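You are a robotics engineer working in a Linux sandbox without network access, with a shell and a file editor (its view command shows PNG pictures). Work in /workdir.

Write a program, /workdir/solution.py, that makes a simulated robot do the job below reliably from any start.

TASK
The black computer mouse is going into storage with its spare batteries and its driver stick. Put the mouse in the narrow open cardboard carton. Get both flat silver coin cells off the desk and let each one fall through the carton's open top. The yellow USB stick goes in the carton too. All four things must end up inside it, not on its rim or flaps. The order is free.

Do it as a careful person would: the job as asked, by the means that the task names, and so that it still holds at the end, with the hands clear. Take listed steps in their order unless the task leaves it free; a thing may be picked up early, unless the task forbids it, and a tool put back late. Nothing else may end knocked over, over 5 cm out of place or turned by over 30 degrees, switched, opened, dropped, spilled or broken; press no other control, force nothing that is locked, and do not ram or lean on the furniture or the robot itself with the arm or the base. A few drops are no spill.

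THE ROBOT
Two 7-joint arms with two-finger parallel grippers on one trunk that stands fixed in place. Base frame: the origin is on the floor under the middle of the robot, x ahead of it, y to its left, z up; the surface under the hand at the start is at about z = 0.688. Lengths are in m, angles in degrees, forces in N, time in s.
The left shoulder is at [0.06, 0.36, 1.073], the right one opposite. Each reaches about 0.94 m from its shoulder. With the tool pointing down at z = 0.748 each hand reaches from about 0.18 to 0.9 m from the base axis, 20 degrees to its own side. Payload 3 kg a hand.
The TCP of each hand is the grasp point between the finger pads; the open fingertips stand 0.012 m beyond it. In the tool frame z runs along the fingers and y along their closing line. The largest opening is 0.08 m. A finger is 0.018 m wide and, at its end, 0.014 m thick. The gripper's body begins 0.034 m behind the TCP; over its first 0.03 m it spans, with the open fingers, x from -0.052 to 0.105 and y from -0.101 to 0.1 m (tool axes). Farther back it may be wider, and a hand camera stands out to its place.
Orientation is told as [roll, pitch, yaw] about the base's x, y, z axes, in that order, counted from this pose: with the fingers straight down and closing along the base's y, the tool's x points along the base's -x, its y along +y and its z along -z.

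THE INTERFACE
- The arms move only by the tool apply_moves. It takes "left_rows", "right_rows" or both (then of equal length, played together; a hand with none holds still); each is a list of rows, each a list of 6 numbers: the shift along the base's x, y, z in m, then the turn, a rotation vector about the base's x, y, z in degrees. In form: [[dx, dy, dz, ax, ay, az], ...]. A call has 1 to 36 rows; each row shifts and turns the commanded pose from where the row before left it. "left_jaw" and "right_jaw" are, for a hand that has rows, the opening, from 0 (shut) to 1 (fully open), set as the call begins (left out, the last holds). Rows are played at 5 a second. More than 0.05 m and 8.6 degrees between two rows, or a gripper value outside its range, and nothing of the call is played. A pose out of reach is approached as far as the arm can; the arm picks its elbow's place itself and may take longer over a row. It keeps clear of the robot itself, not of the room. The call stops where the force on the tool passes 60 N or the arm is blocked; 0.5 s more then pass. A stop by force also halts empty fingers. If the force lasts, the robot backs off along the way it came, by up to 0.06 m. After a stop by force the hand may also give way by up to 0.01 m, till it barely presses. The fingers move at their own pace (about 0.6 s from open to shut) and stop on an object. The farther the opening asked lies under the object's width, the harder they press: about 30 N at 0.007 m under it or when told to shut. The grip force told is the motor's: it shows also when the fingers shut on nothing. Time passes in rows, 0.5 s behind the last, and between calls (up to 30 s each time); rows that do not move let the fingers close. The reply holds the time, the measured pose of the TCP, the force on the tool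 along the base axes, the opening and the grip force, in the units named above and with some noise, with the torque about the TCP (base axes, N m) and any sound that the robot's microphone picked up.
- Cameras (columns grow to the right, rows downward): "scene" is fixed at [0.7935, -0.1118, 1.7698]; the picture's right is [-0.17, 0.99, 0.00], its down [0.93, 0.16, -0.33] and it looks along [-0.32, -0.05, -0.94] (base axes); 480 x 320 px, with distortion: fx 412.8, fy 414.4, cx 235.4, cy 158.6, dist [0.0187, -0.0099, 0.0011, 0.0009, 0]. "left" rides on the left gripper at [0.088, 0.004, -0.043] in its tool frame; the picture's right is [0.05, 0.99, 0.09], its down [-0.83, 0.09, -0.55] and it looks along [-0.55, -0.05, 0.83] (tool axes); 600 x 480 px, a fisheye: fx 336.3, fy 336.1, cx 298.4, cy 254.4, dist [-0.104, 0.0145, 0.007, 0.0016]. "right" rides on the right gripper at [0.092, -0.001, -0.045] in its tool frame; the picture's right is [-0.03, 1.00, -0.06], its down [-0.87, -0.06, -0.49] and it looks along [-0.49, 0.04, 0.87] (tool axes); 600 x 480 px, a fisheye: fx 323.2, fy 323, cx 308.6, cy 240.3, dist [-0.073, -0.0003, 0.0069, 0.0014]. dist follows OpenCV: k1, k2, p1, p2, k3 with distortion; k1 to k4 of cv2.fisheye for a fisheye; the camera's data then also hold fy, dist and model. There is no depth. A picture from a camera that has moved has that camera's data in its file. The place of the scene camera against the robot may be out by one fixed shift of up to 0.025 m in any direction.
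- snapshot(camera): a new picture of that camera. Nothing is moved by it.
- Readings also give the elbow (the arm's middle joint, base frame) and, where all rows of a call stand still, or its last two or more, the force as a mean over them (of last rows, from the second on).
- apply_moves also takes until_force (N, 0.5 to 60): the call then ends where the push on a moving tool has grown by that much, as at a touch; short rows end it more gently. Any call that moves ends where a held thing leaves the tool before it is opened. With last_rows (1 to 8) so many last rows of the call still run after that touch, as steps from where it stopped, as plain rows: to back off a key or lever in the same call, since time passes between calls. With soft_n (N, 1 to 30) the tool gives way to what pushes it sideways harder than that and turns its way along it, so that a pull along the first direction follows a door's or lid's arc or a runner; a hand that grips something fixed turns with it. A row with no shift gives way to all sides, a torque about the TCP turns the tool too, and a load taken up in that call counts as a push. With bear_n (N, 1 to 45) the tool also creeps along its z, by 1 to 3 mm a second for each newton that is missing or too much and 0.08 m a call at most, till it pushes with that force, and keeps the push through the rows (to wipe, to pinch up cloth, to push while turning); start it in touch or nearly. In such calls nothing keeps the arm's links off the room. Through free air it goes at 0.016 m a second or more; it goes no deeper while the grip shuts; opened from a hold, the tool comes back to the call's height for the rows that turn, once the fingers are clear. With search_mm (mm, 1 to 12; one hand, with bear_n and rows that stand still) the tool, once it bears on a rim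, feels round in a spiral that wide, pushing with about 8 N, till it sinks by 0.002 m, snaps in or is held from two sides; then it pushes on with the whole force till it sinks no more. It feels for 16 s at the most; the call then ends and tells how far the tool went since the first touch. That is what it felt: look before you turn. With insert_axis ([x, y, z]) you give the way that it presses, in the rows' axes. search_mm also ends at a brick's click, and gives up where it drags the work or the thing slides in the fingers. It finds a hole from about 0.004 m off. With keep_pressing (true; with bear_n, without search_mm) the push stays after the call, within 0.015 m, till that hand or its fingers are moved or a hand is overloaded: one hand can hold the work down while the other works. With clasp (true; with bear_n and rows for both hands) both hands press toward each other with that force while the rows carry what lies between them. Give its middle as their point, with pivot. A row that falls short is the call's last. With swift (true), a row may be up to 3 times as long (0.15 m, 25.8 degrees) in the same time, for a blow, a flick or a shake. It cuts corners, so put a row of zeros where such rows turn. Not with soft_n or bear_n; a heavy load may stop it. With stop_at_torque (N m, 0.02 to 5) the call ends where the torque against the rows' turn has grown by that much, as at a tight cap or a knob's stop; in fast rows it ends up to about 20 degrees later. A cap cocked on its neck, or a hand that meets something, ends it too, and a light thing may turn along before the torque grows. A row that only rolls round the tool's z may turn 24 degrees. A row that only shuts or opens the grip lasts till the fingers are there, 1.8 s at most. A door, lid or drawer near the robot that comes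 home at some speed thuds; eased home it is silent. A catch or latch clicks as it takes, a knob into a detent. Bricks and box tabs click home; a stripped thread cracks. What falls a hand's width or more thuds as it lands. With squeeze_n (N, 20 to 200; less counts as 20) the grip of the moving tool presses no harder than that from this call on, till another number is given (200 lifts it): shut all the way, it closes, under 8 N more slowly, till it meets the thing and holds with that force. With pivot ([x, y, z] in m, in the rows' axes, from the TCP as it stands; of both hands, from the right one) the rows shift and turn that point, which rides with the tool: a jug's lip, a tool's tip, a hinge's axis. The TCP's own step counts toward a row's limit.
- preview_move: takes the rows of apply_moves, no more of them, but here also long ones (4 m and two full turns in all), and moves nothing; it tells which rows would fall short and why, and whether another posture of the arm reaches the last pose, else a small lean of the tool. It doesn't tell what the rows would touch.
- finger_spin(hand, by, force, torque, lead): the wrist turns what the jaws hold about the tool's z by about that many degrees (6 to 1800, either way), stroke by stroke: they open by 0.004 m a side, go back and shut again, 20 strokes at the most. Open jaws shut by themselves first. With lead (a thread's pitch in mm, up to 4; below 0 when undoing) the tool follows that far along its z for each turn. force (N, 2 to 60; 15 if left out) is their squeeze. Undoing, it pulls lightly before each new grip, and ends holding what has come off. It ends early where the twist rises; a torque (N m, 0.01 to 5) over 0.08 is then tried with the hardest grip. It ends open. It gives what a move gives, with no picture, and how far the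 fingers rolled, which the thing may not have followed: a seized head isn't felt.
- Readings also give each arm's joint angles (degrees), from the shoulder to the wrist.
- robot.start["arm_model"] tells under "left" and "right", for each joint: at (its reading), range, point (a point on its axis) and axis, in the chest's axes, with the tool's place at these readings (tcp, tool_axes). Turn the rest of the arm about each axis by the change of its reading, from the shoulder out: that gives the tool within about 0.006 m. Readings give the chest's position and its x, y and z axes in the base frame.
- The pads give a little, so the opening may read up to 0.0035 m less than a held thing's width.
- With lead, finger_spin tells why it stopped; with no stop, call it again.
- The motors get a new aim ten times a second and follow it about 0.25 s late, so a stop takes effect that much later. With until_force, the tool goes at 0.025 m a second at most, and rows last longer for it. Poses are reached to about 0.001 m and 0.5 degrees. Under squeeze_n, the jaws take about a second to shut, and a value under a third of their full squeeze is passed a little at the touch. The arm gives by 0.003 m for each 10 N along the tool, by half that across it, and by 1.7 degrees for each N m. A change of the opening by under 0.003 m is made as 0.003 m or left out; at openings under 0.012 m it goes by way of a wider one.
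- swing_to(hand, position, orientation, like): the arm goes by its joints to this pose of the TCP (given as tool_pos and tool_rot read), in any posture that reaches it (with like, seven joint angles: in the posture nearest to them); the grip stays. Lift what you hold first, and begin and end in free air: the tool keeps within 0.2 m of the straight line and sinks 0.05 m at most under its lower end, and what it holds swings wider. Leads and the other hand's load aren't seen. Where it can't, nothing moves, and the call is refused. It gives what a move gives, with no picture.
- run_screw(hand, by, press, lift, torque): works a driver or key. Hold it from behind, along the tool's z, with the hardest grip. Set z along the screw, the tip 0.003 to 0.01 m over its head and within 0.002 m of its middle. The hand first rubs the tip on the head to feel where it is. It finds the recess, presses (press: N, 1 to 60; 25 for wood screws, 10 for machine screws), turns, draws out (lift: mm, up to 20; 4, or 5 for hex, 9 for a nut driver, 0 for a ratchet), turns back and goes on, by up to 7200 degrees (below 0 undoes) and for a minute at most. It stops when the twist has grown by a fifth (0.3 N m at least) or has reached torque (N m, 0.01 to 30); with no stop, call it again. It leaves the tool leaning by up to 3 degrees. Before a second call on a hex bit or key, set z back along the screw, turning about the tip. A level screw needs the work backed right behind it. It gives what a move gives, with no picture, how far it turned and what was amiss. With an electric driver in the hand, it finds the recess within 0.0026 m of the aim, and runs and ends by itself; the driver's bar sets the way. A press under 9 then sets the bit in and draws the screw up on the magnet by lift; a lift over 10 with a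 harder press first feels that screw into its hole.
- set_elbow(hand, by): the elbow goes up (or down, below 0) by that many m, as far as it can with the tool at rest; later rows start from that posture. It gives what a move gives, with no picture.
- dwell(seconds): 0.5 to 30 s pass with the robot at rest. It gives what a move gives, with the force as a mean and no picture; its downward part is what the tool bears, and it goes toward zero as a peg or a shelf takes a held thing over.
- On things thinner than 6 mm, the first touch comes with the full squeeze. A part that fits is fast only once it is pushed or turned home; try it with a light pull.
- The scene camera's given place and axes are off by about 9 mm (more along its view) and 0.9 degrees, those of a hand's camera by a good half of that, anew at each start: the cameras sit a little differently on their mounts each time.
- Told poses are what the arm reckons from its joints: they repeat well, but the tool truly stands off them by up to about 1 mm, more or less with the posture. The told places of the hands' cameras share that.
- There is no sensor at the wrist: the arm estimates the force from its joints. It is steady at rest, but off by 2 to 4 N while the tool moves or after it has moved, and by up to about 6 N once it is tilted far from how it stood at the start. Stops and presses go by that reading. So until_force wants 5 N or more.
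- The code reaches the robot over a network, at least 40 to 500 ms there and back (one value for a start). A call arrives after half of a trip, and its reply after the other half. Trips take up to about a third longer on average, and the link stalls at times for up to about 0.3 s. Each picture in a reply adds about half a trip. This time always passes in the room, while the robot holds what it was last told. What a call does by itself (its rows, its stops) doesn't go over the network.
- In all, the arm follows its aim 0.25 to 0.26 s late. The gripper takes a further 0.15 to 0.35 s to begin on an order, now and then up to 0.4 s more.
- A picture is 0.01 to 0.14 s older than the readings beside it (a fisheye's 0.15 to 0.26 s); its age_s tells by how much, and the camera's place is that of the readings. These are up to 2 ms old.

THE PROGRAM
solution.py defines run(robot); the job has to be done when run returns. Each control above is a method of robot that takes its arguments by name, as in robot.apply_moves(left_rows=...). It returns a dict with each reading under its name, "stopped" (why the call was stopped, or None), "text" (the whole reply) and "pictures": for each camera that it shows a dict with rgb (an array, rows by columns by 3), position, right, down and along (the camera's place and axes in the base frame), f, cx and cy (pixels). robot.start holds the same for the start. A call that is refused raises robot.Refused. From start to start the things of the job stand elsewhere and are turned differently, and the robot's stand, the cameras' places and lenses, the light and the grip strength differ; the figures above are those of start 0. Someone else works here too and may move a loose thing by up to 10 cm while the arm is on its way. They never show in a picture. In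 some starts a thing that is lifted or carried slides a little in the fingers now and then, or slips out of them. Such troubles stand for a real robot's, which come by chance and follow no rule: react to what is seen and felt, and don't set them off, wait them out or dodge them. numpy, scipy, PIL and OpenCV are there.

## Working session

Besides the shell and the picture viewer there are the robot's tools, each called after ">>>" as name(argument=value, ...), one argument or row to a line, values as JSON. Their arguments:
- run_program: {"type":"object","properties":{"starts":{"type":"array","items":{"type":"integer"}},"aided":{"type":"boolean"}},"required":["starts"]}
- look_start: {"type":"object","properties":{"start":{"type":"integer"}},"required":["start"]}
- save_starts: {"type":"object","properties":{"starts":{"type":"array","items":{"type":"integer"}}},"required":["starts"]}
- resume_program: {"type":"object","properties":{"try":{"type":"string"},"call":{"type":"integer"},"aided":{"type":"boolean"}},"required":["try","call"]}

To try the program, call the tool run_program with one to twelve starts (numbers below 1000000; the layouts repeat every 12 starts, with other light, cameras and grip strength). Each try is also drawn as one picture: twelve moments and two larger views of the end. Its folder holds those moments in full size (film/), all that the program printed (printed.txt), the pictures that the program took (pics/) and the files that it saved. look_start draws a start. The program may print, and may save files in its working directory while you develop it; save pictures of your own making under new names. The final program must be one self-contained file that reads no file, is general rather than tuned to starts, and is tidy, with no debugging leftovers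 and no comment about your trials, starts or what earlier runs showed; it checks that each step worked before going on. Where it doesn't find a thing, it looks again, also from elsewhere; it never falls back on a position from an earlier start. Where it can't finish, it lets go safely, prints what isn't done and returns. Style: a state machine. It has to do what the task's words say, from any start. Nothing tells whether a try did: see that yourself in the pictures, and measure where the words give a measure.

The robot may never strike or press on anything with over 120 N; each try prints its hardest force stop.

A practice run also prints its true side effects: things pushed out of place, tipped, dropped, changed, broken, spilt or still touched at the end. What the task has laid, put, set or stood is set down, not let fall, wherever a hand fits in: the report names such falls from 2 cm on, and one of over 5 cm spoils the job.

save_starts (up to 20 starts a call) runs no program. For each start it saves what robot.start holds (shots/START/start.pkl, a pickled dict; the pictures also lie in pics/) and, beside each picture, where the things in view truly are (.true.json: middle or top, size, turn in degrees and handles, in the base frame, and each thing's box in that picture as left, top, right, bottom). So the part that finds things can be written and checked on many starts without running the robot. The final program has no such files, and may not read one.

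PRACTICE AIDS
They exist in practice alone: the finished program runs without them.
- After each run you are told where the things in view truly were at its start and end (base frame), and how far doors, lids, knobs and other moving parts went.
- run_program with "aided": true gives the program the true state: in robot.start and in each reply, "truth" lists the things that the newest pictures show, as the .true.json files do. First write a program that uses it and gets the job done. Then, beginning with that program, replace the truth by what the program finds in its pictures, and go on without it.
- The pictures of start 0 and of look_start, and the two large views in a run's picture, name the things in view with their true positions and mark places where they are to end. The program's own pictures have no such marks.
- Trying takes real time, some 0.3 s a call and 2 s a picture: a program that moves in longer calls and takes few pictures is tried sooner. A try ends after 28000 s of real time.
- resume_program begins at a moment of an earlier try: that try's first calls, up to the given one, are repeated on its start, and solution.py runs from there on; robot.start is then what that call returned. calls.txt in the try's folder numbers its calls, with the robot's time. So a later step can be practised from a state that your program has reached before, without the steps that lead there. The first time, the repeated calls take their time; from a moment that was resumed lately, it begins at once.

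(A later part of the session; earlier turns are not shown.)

View /tmp/a.png

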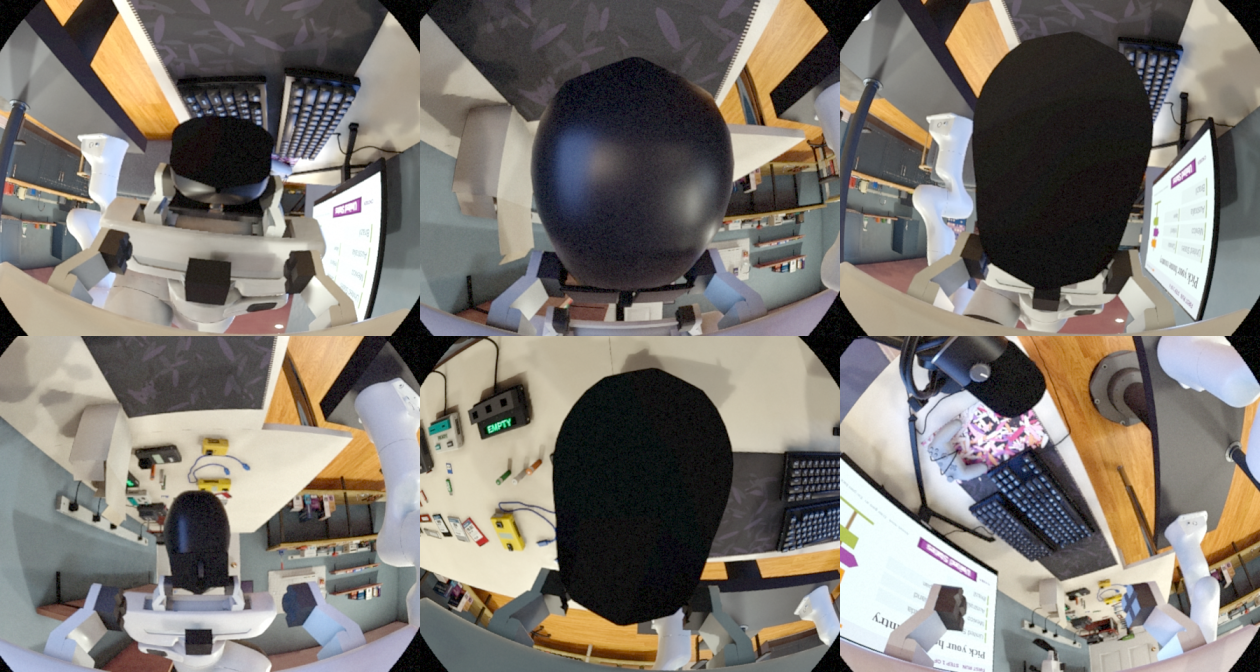

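```bash
cd /workdir && wc -l dev/src/*.py && cat dev/src/45_place.py
```

```text
    86 dev/src/00_head.py
   134 dev/src/05_body.py
   205 dev/src/10_camera.py
   289 dev/src/20_carton.py
   288 dev/src/28_find.py
   303 dev/src/30_room.py
   153 dev/src/40_hand.py
   306 dev/src/45_place.py
   357 dev/src/50_job.py
  2121 total
# ---------------------------------------------------------------- the workplace

Lead = namedtuple("Lead", "thing score")


class CartonMoved(Setback):
    """The carton has to be found anew."""


class Workplace:
    """What is known of the desk and of what stands on it, and the means to get about and to look there."""

    # places of the TCP for an overview (x, outward y, outward yaw, pitch); the last is where a hand waits
    STATIONS = ((0.5, 0.44, -35, 12), (0.55, 0.22, 0, 22), (0.53, 0.04, 35, 4), (0.42, 0.4, 10, 0))
    # the same for a look at the wall, with how much higher they are
    WALL_STATIONS = ((0.38, 0.32, 15, -30, 0.27 * Z), (0.45, 0.16, 30, -35, 0.2 * Z))

    def __init__(self, robot):
        self.robot = robot
        readings = dict(robot.start)
        self.hands = [Hand(name, robot, readings) for name in HANDS]
        self.overview_height = float(np.mean([hand.pose.p[2] for hand in self.hands]))
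        self.desk = self.overview_height - 0.45         # a first guess, till it is measured
        self.edge = self.carton = None
        self.floor_shade = 0.0                          # how light the carton's floor was at the last look
        self.clutter = self.tall_clutter = self.furniture = np.zeros((0, 3))
        self.first_views = []                           # the desk as it was before anything was moved
        self.mouse_origin = None                        # where the mouse lay, once it has been taken from there
        self.survey = Survey()
        for hand in self.hands:
            self.survey.add(hand.view(robot.start), self.desk)

    # ---- getting about

    def other(self, hand):
        return self.hands[1 - self.hands.index(hand)]

    def hand_for(self, place):
        return min(self.hands, key=lambda hand: gap(hand.arm.shoulder, place + 0.15 * Y))

    @property
    def packing_hand(self):
        return self.hand_for(self.carton.pose.p)

    @property
    def cruise_height(self):
        return self.carton.top + 0.05

    @property
    def mouse_moved(self):
        return self.mouse_origin is not None

    def room(self, *things, give=(0, 0, 0)):
        """The obstacles, with these things among them and with the carton shifted by as much as it may give."""
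        fixed = [self.carton.surface(0.004) + give, self.furniture] if self.carton else []
        return Room(self.desk, np.vstack(fixed + [thing.points for thing in things]),
                    np.vstack([self.clutter, self.tall_clutter]))

    def margins(self, places):
        """How far the places lie from the near edge, and from the things that stand or hang about."""
        things = cKDTree(np.vstack([self.clutter, self.tall_clutter, self.carton.points])[:, :2])
        return self.edge.into(places)[..., 0], things.query(places[..., :2], 6)[0][..., -1]

    def bare_places(self, farthest):
        """Bare places that are at most so far from both shoulders, each with a cost for narrow margins and for reach."""
        places = plane_grid((0.58, 0.06), 0.24, 0.04, self.desk).reshape(-1, 3)
        to_edge, to_things = self.margins(places)
        reach = np.array([max(gap(hand.arm.shoulder, place) for hand in self.hands) for place in places])
        shortfalls = np.maximum([0.1 - to_edge, 0.12 - to_things, reach - 0.74], 0)
        bare = (to_edge > 0.02) & (to_things > 0.045) & (reach < farthest)
        return list(zip(places[bare], (700, 1000, 500) @ shortfalls[:, bare]))

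    def slides_from(self, place):
        """Shifts over the desk that lead to no narrower margins than a place has, each with a cost for where it ends."""
        shifts = np.linspace(0, 0.12, 7)[:, None, None] * np.array([level(way) for way in range(0, 360, 15)])
        to_edge, to_things = self.margins(place + shifts)
        free = (to_edge >= np.minimum(to_edge[0], 0.03)) & (to_things >= np.minimum(to_things[0], 0.05) - 0.005)
        free = np.logical_and.accumulate(free)
        costs = 1000 * np.maximum(0.07 - to_edge, 0) + 1500 * np.maximum(0.14 - to_things, 0)
        return list(zip(shifts[2::2][free[2::2]], costs[2::2][free[2::2]]))

    def plan(self, hand, options, where, rooms=None):
        """The best of the routes in the first of the rooms that has a free one."""
        options = list(options)
        for room in rooms or [self.room(self.other(hand))]:
            route = best_route(hand.arm, options, room, hand.boxes)
            if route.poses:
                return route
        raise Blocked(f"the {hand.name} hand finds no free way {where}")

    def plan_meeting(self, giver, taker):
        """Routes of both hands to where the mouse changes hands: nose up, and if possible low over a bare place."""
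        room, cruise, costs, meetings = self.room(), self.cruise_height + 0.05, [], []
        for (place, cost), height, yaw in itertools.product(self.bare_places(0.95), (0.15, 0.22, cruise - self.desk),
                                                            (65, 90, 115)):
            costs.append(cost + 250 * height + 0.2 * abs(yaw - 90))
            meetings.append(Pose(place + height * Z, turn(Z, taker.side * yaw) @ turn(Y, -45) @ held_over(giver)))
        held, grip = giver.load.pose.inverse(), nose_grip(giver)
        offers = [way_in(meeting @ held, 0.11, cruise) for meeting in meetings]
        fetches = [way_in(meeting @ grip, 0.08, cruise, MAX_OPENING) for meeting in meetings]
        for hand, routes in ((giver, offers), (taker, fetches)):
            spare = hand.arm.solve([route.poses[-1] for route in routes], np.zeros(len(routes)))[1]
            costs = np.where(spare > 3, costs, np.inf)
        best, least = None, np.inf
        for k in np.argsort(costs):
            if costs[k] >= least:
                break
            fetch = best_route(taker.arm, [fetches[k]], room, taker.boxes)
            offer = best_route(giver.arm, [offers[k]] if costs[k] + fetch.cost < least else [], room, giver.boxes)
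            if costs[k] + fetch.cost + offer.cost < least:
                best, least = (offer, fetch), costs[k] + fetch.cost + offer.cost
        if not best:
            raise Setback("the hands find no place to meet")
        log("   meeting", round(least), round(best[0].cost), round(best[1].cost), best[1].poses[-1].p - self.desk * Z, round(heading(best[0].poses[-1].R[:, 2])))
        return best

    def best_way(self, hand, posture):
        """The chain of postures to that one which keeps clearest of the room, and its cost."""
        room, rated = self.room(self.other(hand)), []
        for way in hand.arm.ways(hand.posture, posture):
            fine = np.linspace(way[:-1], way[1:], 12)[1:].reshape(-1, 7)
            cost = room.hand_cost(hand.arm.poses(fine), hand.boxes()) + 0.6 * room.arm_costs(hand.arm, fine).max()
            rated.append((way, cost + 10 * len(rated)))
        return min(rated, key=lambda pair: pair[1])

    def go_to_station(self, hand, x, y, yaw, pitch, shift=(0, 0, 0)):
        pose = Pose([x, hand.side * y, self.overview_height], downward(hand.side * yaw, pitch)).shifted(shift)
        if np.linalg.norm(hand.pose.step_to(pose) * [1, 1, 1, 0.001, 0.001, 0.001]) > 0.01:
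            hand.swing_along(self.best_way(hand, hand.arm.solve([pose], [0])[0][0])[0], pose)

    def park(self, hand):
        """Takes a hand out of the other's way, to where it has the carton in sight."""
        x, y, yaw, pitch = self.STATIONS[-1]
        if self.carton:
            yaw, pitch = hand.side * heading(self.carton.pose.p - [x - 0.1, hand.side * y, 0]), -15
        self.go_to_station(hand, x, y, yaw, pitch)

    def travel(self, hand, route):
        """Goes to the start of a route, by way of the waiting place if the direct way is not free."""
        way, cost = self.best_way(hand, route.posture)
        if cost > 70:
            self.park(hand)
            way, cost = self.best_way(hand, route.posture)
        if cost > 100:
            raise Blocked(f"the way of the {hand.name} hand is not free")
        hand.swing_along(way, route.poses[0])

    # ---- looking

    def look(self, hand):
        hand.call("dwell", seconds=0.5)
        return self.survey.correct(hand.view(self.robot.snapshot(camera=hand.name)))

    def look_round(self, hand, target, offsets):
        """Pictures of the target from these offsets, as far as the camera gets there or near."""
        self.park(self.other(hand))
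        room, views = self.room(self.other(hand)), []
        for offset in offsets:
            route = best_route(hand.arm, viewing_options(hand, target + offset, target), room, hand.boxes)
            if route.poses:
                self.travel(hand, route)
                views.append(self.past_hands(self.look(hand)))
        return views

    def past_hands(self, view):
        """The view without the other hand and without what the hands hold."""
        for hand in self.hands:
            if hand.load:
                view = view.without(hand.pose.out(hand.load.points))
            if hand.name != view.hand and view.sees(hand.pose.p):
                view = view.without(hand.pose.out(np.vstack([box_corners(*box) for box in hand.boxes()])))
        return view

    def take_overview(self, shift):
        views = []
        for hand in self.hands:
            self.go_to_station(hand, *self.STATIONS[-1])
        for hand, station in itertools.product(self.hands, self.STATIONS):
            self.go_to_station(hand, *station, shift)
            views.append(self.look(hand))
        return views

    def look_at_wall(self):
        hand, views = self.hands[0], []
        for station in self.WALL_STATIONS:
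            self.go_to_station(hand, *station)
            views.append(self.look(hand))
        self.park(hand)
        return views

    def look_round_carton(self, first):
        ring = [0.13 * level(first + angle) + 0.38 * Z for angle in (0, 90, 180, 270)]
        return self.look_round(self.packing_hand, self.carton.pose.p, ring)

    # ---- making sense of the pictures

    def measure(self, views):
        """Calibrates the cameras, then finds the desk, the carton and whatever else stands about."""
        for view in views:
            self.survey.add(view, self.desk)
        self.survey.adjust()
        views, cloud = self.survey.views, self.survey.cloud
        if desk_height(cloud) is None:
            raise Setback("the desk is not to be seen")
        self.desk = desk_height(cloud)
        for view in views:
            self.hands[HANDS.index(view.hand)].lens = view.tool.inverse() @ view.pose
        carton = find_carton(views, self.desk, (0.7, 0.25), 0.4) or find_carton(views, self.desk, (0.7, -0.25), 0.4)
        if not carton:
            raise Setback("the carton is not to be seen")
        clutter = np.vstack([raised_points([view for view in views if view.pose.p[1] * side > -0.1],
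                                           [0.65, 0.39 * side], 0.4, self.desk) for side in (1, -1)])
        self.carton, self.clutter = carton, clutter[~carton.covers(clutter, 0.025)]
        self.first_views = [view.without(carton.points) for view in views]

    def map_furniture(self):
        scale, self.edge = self.carton.scale, near_edge(self.survey.views, self.desk)
        self.furniture = np.vstack([monitor_points(self.survey.views, self.desk, scale),
                                    shelf_points(self.look_at_wall(), self.desk, scale)])

    def in_reach(self, place):
        return place[0] > 0.22 and any(gap(hand.arm.shoulder, place) < 0.95 for hand in self.hands)

    def has_room_for(self, thing):
        """Whether nothing else stands where the thing is supposed to lie."""
        there = self.clutter[np.linalg.norm((self.clutter - thing.pose.p)[:, :2], axis=1) < 0.02]
        return (there[:, 2] > thing.points[:, 2].min() + 0.012).sum() <= 3

    def find(self, finder, views, centre, half, least):
        """Leads to those of the things that a finder gives which lie on the desk outside the carton, the best first."""
        views = [view.without(self.carton.screen) for view in views]
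        leads = []
        for thing, score in finder(views, centre, half, self.desk, self.carton.scale) if views else []:
            possible = self.has_room_for(thing) or (isinstance(thing, Mouse) and not self.mouse_moved)
            if score > least and possible and self.in_reach(thing.pose.p) and not self.carton.covers(thing.pose.p):
                leads.append(Lead(thing, score))
        return sorted(leads, key=lambda lead: -lead.score)

    def changes(self, overview):
        """Places within reach where something has come or gone since the first overview."""
        views = [view.without(self.carton.points) for view in overview]
        grid = plane_grid(*Mouse.SEARCH_AREA, 0.0025, self.desk + 0.015)
        return list(filter(self.in_reach, changed_places(views, self.first_views, grid)))

    def map_round_mouse(self, mouse, views):
        """Adds the tall things that hang over the mouse's own place, such as a microphone, to the obstacles."""
        views = views + [view for view in self.survey.views if view.hand == views[0].hand]
        self.tall_clutter = dark_hull(views, mouse.pose.p, self.desk)

    def clear_place(self, mouse):
        """Takes the mouse itself from the obstacles."""
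        self.clutter = self.clutter[(np.abs(mouse.own(self.clutter)[:, :2]) > (0.07, 0.048)).any(1)]
        self.tall_clutter = self.tall_clutter[np.linalg.norm(self.tall_clutter - mouse.pose.p, axis=1) > 0.11]

    def check_carton(self, *views):
        """Makes sure that the pictures show the carton in its known place, if they show that place."""
        gains = [prominence(self.carton, [view]) for view in map(self.past_hands, views)
                 if view.sees(self.carton.points).mean() > 0.5]
        log("   carton support", np.round(gains, 2))
        if gains and np.mean(gains) < 0.125:
            raise CartonMoved("the carton is no longer where it was")

    def locate_carton(self, aside):
        """Looks for the carton round the place where it was, from so many degrees aside of the shoulder."""
        hand, known = self.packing_hand, self.carton
        toward = heading(hand.arm.shoulder - known.pose.p) + hand.side * aside
        offsets = [0.22 * level(toward + swing) + 0.38 * Z for swing in (-50, 0, 50)]
        views = self.look_round(hand, known.place(0.09 * Z), offsets) + [self.past_hands(self.look(self.other(hand)))]
        carton = find_carton(views, self.desk, known.pose.p, 0.2, [known.scale])
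        if not carton:
            raise CartonMoved("the carton is not to be seen")
        self.carton, self.clutter = carton, self.clutter[~carton.covers(self.clutter, 0.025)]

    def look_into_carton(self):
        """Counts what is to be seen on the carton's floor. The mouse shows by darkening it."""
        above = (self.cruise_height + 0.07 - self.desk) * Z - 0.005 * self.carton.pose.R[:, 1]
        contents = Counter()
        for view in self.look_round(self.packing_hand, self.carton.pose.p, [above]):
            carton = refine_carton(self.carton, [view], 0.001, (20, 12, 6, 4, 3, 2))
            floor = carton.place(plane_grid((0, 0), 1, 0.05, 0.003) * [0.062, 0.028, 1])
            colours = cv2.blur(view.colours(floor)[0] / view.white, (5, 3)) + 0.004
            warmth, shade = np.log(colours[..., 0] / colours[..., 2]), colours.mean(2)
            cells = Cell.find_rims([view], carton.pose.p, 0.09, self.desk + 0.003, carton.scale)
            contents[Cell] = sum(1 for cell, score in cells if score > 0.66 and carton.covers(cell.pose.p))
            contents[Stick] = int(np.mean(warmth > np.median(warmth) + 0.5) > 0.025)
            contents[Mouse] = int(np.mean(shade < 0.7 * self.floor_shade) > 0.3 and edge_support(carton, [view]) > 0.5)
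            log("   inside", contents[Cell], np.round([np.mean(warmth > np.median(warmth) + 0.5), np.mean(shade < 0.7 * self.floor_shade), edge_support(carton, [view])], 3))
            self.floor_shade = shade
        return contents

    def refit_load(self, holder, *views):
        """Corrects the mouse's place in the fingers by what the views show, and gives it as it is in the room."""
        held, fits = holder.load.carried(holder.pose), []
        for x, z, tilt in itertools.product((0, -0.008), (0, -0.008), (0, -0.2, 0.2)):
            fit = fit_shape(Mouse(held.pose.nudged([x, 0, z, 0, tilt, 0]), held.scale), views,
                            [0.004, 0.001, 0.004, 0.02, 0.1, 0.02, 0.002], (14, 9, 5, 3))
            fits.append((fit, edge_support(fit, views)))
            if fits[-1][1] > 0.66:
                break
        mouse, support = max(fits, key=lambda pair: pair[1])
        if support > 0.5:
            holder.load = mouse.carried(holder.pose.inverse())
        log("   refit", mouse.place([0, 0, .0185]), round(np.degrees(np.arccos(mouse.pose.R[2, 2]))), np.round(mouse.pose.into(holder.pose.p) * 1e3), round(support, 2), len(fits))
        return holder.load.carried(holder.pose)
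```

```bash
cd /workdir && cat dev/src/50_job.py
```

```text
# ---------------------------------------------------------------- the job

class State(Enum):
    SURVEY = auto()         # calibrate the cameras, find the desk and the carton
    SEARCH = auto()         # look anew for things that are missing
    CHOOSE = auto()         # decide what comes next
    INSPECT = auto()        # take a close look at it
    PICK = auto()
    NUDGE = auto()          # slide the mouse to where the hand fits round it
    HAND_OVER = auto()      # regrip the mouse by its nose, so that it goes in tail first
    RELEASE = auto()
    VERIFY = auto()         # see whether it has ended up inside
    RECOVER = auto()        # get back to free air after a setback
    FIND_CARTON = auto()
    SET_DOWN = auto()       # put down what cannot be packed as it is held
    FINISH = auto()
    END = auto()


class Job:
    """The state machine. Each state is a method that gives the next state or raises Setback."""

    WANTED = Counter({Stick: 1, Cell: 2, Mouse: 1})
    PATIENCE = 16           # setbacks with one thing before it is given up
    TRIES = 4               # setbacks at one place or with one hold before something else is tried

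    def __init__(self, robot):
        self.place = Workplace(robot)
        self.leads = []
        self.missed = []                    # things as they lay when picking them up failed
        self.expected = []                  # things that are known to lie about there, however faintly they show
        self.searches = 0                   # how often the desk has been searched since a thing was last taken
        self.untraceable = set()            # kinds of thing that all searching has not turned up
        self.thing = self.hand = None       # what is being dealt with, and by which hand
        self.handed_over = self.carton_in_doubt = False
        self.tries_with_hold = 0
        self.let_in = Counter()             # things that have left the fingers over the carton's mouth
        self.packed = Counter()             # things that are known to be inside
        self.setbacks = Counter()           # by kind of thing and by state
        self.visits = Counter()

    def run(self):
        state = State.SURVEY
        while state is not State.END:
            self.visits[state] += 1
            try:
                state = getattr(self, f"do_{state.name.lower()}")()
            except Setback as setback:
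                print(f"{state.name.lower()}: {setback}")
                state = self.after_setback(state, setback)
        for kind in (self.WANTED - self.packed).elements():
            print(f"Not done: one {kind.NAME} is not in the carton.")

    def after_setback(self, state, setback):
        self.setbacks.update([type(self.thing), state])
        if state is State.FINISH:
            return State.END
        if state is State.SURVEY:
            return State.SURVEY if self.setbacks[state] < self.TRIES else State.FINISH
        if state is State.SET_DOWN and self.setbacks[state] >= self.TRIES:
            return State.FINISH
        held_up_at_mouth = state is State.RELEASE and self.hand.way_back and self.hand.load
        self.carton_in_doubt |= isinstance(setback, CartonMoved) or bool(held_up_at_mouth)
        if state in (State.INSPECT, State.PICK) and not (self.hand.load or self.hand.lost):
            self.missed.append(self.thing)
            self.leads.append(Lead(self.thing, 0.8))
            hemmed_in = state is State.PICK and isinstance(setback, Blocked) and self.misses(self.thing) >= 2
            if hemmed_in and isinstance(self.thing, Mouse):
                return State.NUDGE
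        return State.RECOVER

    @property
    def carton_gone(self):
        return self.setbacks[State.FIND_CARTON] >= self.TRIES

    def given_up(self, kind):
        return self.carton_gone or kind in self.untraceable or self.setbacks[kind] >= self.PATIENCE * self.WANTED[kind]

    def kinds_due(self):
        """What is to be packed next. The mouse goes in last, since it would hide the rest."""
        missing = [kind for kind in self.WANTED - self.packed if not self.given_up(kind)]
        return [kind for kind in missing if kind is not Mouse] or missing

    def collect_leads(self, views):
        """Notes where the missing things seem to lie. What has been dealt with before must show clearly to count."""
        self.leads = []
        for kind, count in (self.WANTED - self.packed).items():
            dealt_with = self.let_in[kind] >= self.WANTED[kind] or (kind is Mouse and self.place.mouse_moved)
            least = kind.FROM_AFAR + 0.1 * dealt_with
            self.leads += self.place.find(kind.find, views, *kind.SEARCH_AREA, least)[:count + 1]

    def expect(self, thing, score):
        self.expected.append(thing)
        self.leads.append(Lead(thing, score))

    def expected_near(self, thing):
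        return [other for other in self.expected if type(other) is type(thing) and gap(other.pose.p, thing.pose.p) < 0.06]

    def forget_leads(self, place):
        self.leads = [lead for lead in self.leads if gap(lead.thing.pose.p, place) > 0.012]

    def misses(self, thing):
        return sum(type(other) is type(thing) and gap(other.pose.p, thing.pose.p) < 0.012 for other in self.missed)

    def promise(self, lead):
        """How well a lead is worth following. The cells come first, since the stick may hide them in the carton."""
        return lead.score - 0.1 * self.misses(lead.thing) + 0.3 * isinstance(lead.thing, Cell)

    def note_taken(self, thing):
        self.searches = 0
        self.expected = [other for other in self.expected if other not in self.expected_near(thing)]
        if isinstance(thing, Mouse):
            self.leads = [lead for lead in self.leads if not isinstance(lead.thing, Mouse)]
            if not self.place.mouse_moved:
                self.place.mouse_origin = thing.pose.p

    def hand_for_mouse(self, mouse):
        """The hand that will hand it over, unless that cannot get at it."""
        fetcher = self.place.other(self.place.packing_hand)
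        too_far = gap(fetcher.arm.shoulder, mouse.pose.p) > 0.8
        in_reach = gap(self.place.packing_hand.arm.shoulder, mouse.pose.p) < 0.85
        return self.place.packing_hand if in_reach and (too_far or self.misses(mouse) >= self.TRIES - 1) else fetcher

    def way_on(self):
        """What is to happen to the thing that is held."""
        if not isinstance(self.thing, Mouse) or self.handed_over:
            return State.RELEASE
        camera_at_tail = self.hand.load.pose.R[0, 0] < 0
        return State.HAND_OVER if camera_at_tail and self.hand is not self.place.packing_hand else State.SET_DOWN

    def sight(self, thing, tolerance):
        """Makes sure that the thing still lies there, and gives how far it is off across the line of sight."""
        view = self.place.look(self.hand)
        seen = thing.sighted(view)
        if seen:
            ray, off = unit(thing.pose.p - view.pose.p), seen.pose.p - thing.pose.p
            off -= ray * (off @ ray)
            if np.linalg.norm(off) < tolerance:
                return off * [1, 1, 0]
        if self.misses(thing) < 2:
            raise Setback(f"the {thing.NAME} is no longer where it was")
        return np.zeros(3)      # it has been found here time and again, so it is this one view that fails

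    # ---- the states

    def do_survey(self):
        retries = self.visits[State.SURVEY] - 1
        self.place.measure(self.place.take_overview(0.025 * retries * level(130 * retries)))
        self.place.map_furniture()
        self.collect_leads(self.place.survey.views)
        return State.CHOOSE

    def do_search(self):
        place, angle = self.place, 40 * self.visits[State.SEARCH]
        self.searches += 1
        mouse_astray = place.mouse_moved and Mouse in self.kinds_due()
        overview = place.take_overview(0.03 * (not mouse_astray) * level(angle))
        self.collect_leads(overview + place.look_round_carton(angle))
        if mouse_astray:
            for spot in [spot for spot in place.changes(overview) if gap(spot, place.mouse_origin) > 0.06][:1]:
                self.expect(Mouse(Pose(spot), place.carton.scale), Mouse.FROM_AFAR)
        return State.CHOOSE

    def do_choose(self):
        self.thing = None
        if not self.kinds_due():
            return State.FINISH
        leads = [lead for lead in self.leads
                 if type(lead.thing) in self.kinds_due() and self.misses(lead.thing) < self.TRIES]
        if leads:
            lead = max(leads, key=self.promise)
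            self.leads.remove(lead)
            self.thing = lead.thing
            return State.INSPECT
        outside = Counter(type(lead.thing) for lead in self.leads)
        hidden = (self.let_in & (self.WANTED - outside)) - self.packed
        if hidden and self.searches:
            self.packed += hidden
            for kind in hidden.elements():
                print(f"One {kind.NAME} fell at the carton's mouth and is nowhere outside: it is taken to be inside.")
        elif self.searches < self.TRIES:
            return State.SEARCH
        else:
            self.untraceable.update(self.kinds_due())
            self.searches = 0
        return State.CHOOSE

    def do_inspect(self):
        place, guess = self.place, self.thing
        spot = guess.pose.at_height(place.desk).p
        if isinstance(guess, Mouse):
            self.hand = self.hand_for_mouse(guess)
            offsets = np.array([(-0.1, -0.14, 0.42), (0.04, 0.02, 0.48), (-0.08, 0.17, 0.5), (-0.24, 0.07, 0.48),
                                (-0.1, 0.03, 0.46)]) * [1, -place.packing_hand.side, 1]
            if place.mouse_moved and gap(spot, place.mouse_origin) > 0.25:
                offsets *= 0.78
        else:
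            self.hand = place.hand_for((spot + place.carton.pose.p) / 2)
            away = heading(place.carton.outward(spot))
            offsets = [0.08 * level(away + swing) + (place.cruise_height - place.desk + 0.07) * Z for swing in (-55, 55)]
        views = place.look_round(self.hand, spot, offsets)
        seen = [lead for kind in self.kinds_due()
                for lead in place.find(kind.find, views, spot, 0.2, kind.FROM_CLOSE)[:self.WANTED[kind]]]
        for lead in seen:
            self.forget_leads(lead.thing.pose.p)
        self.leads += seen
        there = [thing for thing, _ in seen if type(thing) is type(guess) and gap(thing.pose.p, spot) < 0.06]
        if not there and self.expected_near(guess):
            there = [thing for thing, _ in place.find(guess.find_faint, views, spot, 0.06, guess.IF_EXPECTED)[:1]]
        if not there:
            return State.CHOOSE
        self.thing = min(there, key=lambda thing: gap(thing.pose.p, spot))
        self.forget_leads(self.thing.pose.p)
        if isinstance(guess, Mouse) and not place.mouse_moved:
            place.map_round_mouse(self.thing, views)
            place.clear_place(guess)
            place.clear_place(self.thing)
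        return State.PICK

    def do_pick(self):
        place, hand, thing = self.place, self.hand, self.thing
        is_mouse = isinstance(thing, Mouse)
        options = waist_options(thing, place.desk + 0.4) if is_mouse else pinch_options(thing, place.cruise_height)
        others = [place.other(hand)] + [other for other, _ in self.leads if not isinstance(other, Mouse)]
        # to get at a thing that lies right against the carton, the hand may ease the carton aside a little
        rooms = [place.room(*others, give=-give * place.carton.outward(thing.pose.p)) for give in (0, 0.007, 0.014)]
        route = place.plan(hand, options, f"to the {thing.NAME}", rooms)
        middle, near, goal = route.poses[1:]
        place.travel(hand, route)
        place.check_carton(place.look(hand), place.look(place.other(hand)))
        hand.follow([middle], 0.12, route.opening)
        place.check_carton(place.look(place.other(hand)))
        shift = 0.8 * self.sight(thing, 0.006)
        thing, near, goal = thing.carried(Pose(shift)), near.shifted(shift), goal.shifted(shift)
        hand.follow([near], 0.06)
        self.sight(thing, 0.005)
        if is_mouse:
            hand.follow([goal], 0.02, until_force=6)
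        else:
            hand.follow([goal.shifted(0.007 * Z)], 0.02, until_force=6)
            hand.play(np.tile([0, 0, -0.001, 0, 0, 0], (14, 1)), until_force=5)
        hand.grip(thing, 20 if isinstance(thing, Cell) else 40)
        self.note_taken(thing)
        self.handed_over, self.tries_with_hold = False, 0
        hand.back_out()
        return self.way_on()

    def do_nudge(self):
        place, hand, mouse = self.place, self.hand, self.thing
        hand.back_out()
        options = nudge_options(mouse, hand, place.slides_from(mouse.pose.p), place.desk + 0.4)
        route = place.plan(hand, options, "to push the mouse")
        near, start, end = route.poses[1:]
        place.travel(hand, route)
        place.check_carton(place.look(hand), place.look(place.other(hand)))
        hand.follow([near], 0.1, route.opening)
        hand.follow([start], 0.02, until_force=6)
        hand.move(end, 0.025, until_force=8)
        self.note_taken(mouse)
        self.expect(mouse.carried(Pose(0.85 * (hand.pose.p - start.p))), 1.0)
        hand.reach(start, 0.06)
        hand.back_out()
        return State.CHOOSE

    def do_hand_over(self):
        place, giver = self.place, self.hand
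        taker = place.other(giver)
        place.park(taker)
        offer, fetch = place.plan_meeting(giver, taker)
        place.travel(giver, offer)
        giver.follow(offer.poses[1:], 0.12)
        place.travel(taker, fetch)
        taker.follow([fetch.poses[1], fetch.poses[2] @ Pose(-0.05 * Z)], 0.1, MAX_OPENING)
        mouse = place.refit_load(giver, place.look(taker), place.look(giver))
        grip = mouse.pose @ nose_grip(giver)
        taker.reach(grip @ Pose(-0.03 * Z), 0.06)
        taker.reach(grip, 0.025, until_force=6)
        taker.grip(mouse, 40)
        self.hand, self.handed_over, self.tries_with_hold = taker, True, 0
        giver.let_go(MAX_OPENING)
        giver.back_out()
        taker.back_out()
        place.refit_load(taker, place.look(taker), place.look(giver))
        return State.RELEASE

    def do_release(self):
        place, hand = self.place, self.hand
        watcher = place.other(hand)
        place.park(watcher)
        route = place.plan(hand, release_options(place.carton, hand), "into the carton")
        place.travel(hand, route)
        view = place.look(hand)
        place.check_carton(view, place.look(watcher))
        if isinstance(hand.load, Mouse):
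            planned = hand.load.carried(hand.pose)
            if np.abs(place.refit_load(hand, view).points - planned.points)[:, :2].max() > 0.005:
                raise Setback("the mouse has shifted in the fingers")
        hand.follow(route.poses[1:], 0.025, until_force=6)
        place.check_carton(place.look(watcher))
        hand.let_go(route.opening)
        self.let_in[type(self.thing)] += 1
        hand.back_out()
        return State.VERIFY

    def do_verify(self):
        self.packed |= self.place.look_into_carton() & self.let_in
        return State.CHOOSE

    def do_recover(self):
        place = self.place
        for hand in sorted(place.hands, key=lambda hand: bool(hand.load)):
            hand.back_out()
        if self.carton_in_doubt and not self.carton_gone:
            return State.FIND_CARTON
        if self.thing is None:
            return State.CHOOSE
        kind, hand = type(self.thing), self.hand
        if hand.lost:
            self.thing, hand.lost = hand.lost, None
            self.expected.append(self.thing)
            if not place.carton.covers(self.thing.pose.p, 0.06):
                return State.INSPECT
            self.let_in[kind] += 1
            self.leads.append(Lead(self.thing, 0.6))
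            return State.VERIFY
        if not hand.load:
            return State.CHOOSE
        self.tries_with_hold += 1
        return State.SET_DOWN if self.tries_with_hold >= self.TRIES or self.given_up(kind) else self.way_on()

    def do_find_carton(self):
        self.place.locate_carton(25 * self.setbacks[State.FIND_CARTON])
        self.carton_in_doubt = False
        return State.RECOVER

    def do_set_down(self):
        place, hand = self.place, self.hand
        place.park(place.other(hand))
        options = set_down_options(hand, place.bare_places(0.78), place.cruise_height)
        route = place.plan(hand, options, "down to the desk")
        place.travel(hand, route)
        hand.follow([route.poses[-1].shifted(0.04 * Z)], 0.1)
        self.expect(hand.put_down(0.046), 1.0)
        self.setbacks[type(self.thing)] += 1
        return State.CHOOSE

    def do_finish(self):
        for hand in self.place.hands:
            hand.back_out()
            if hand.load:
                hand.put_down(hand.pose.p[2] - self.place.desk)
            self.place.park(hand)
        return State.END


def run(robot):
    Job(robot).run()
```

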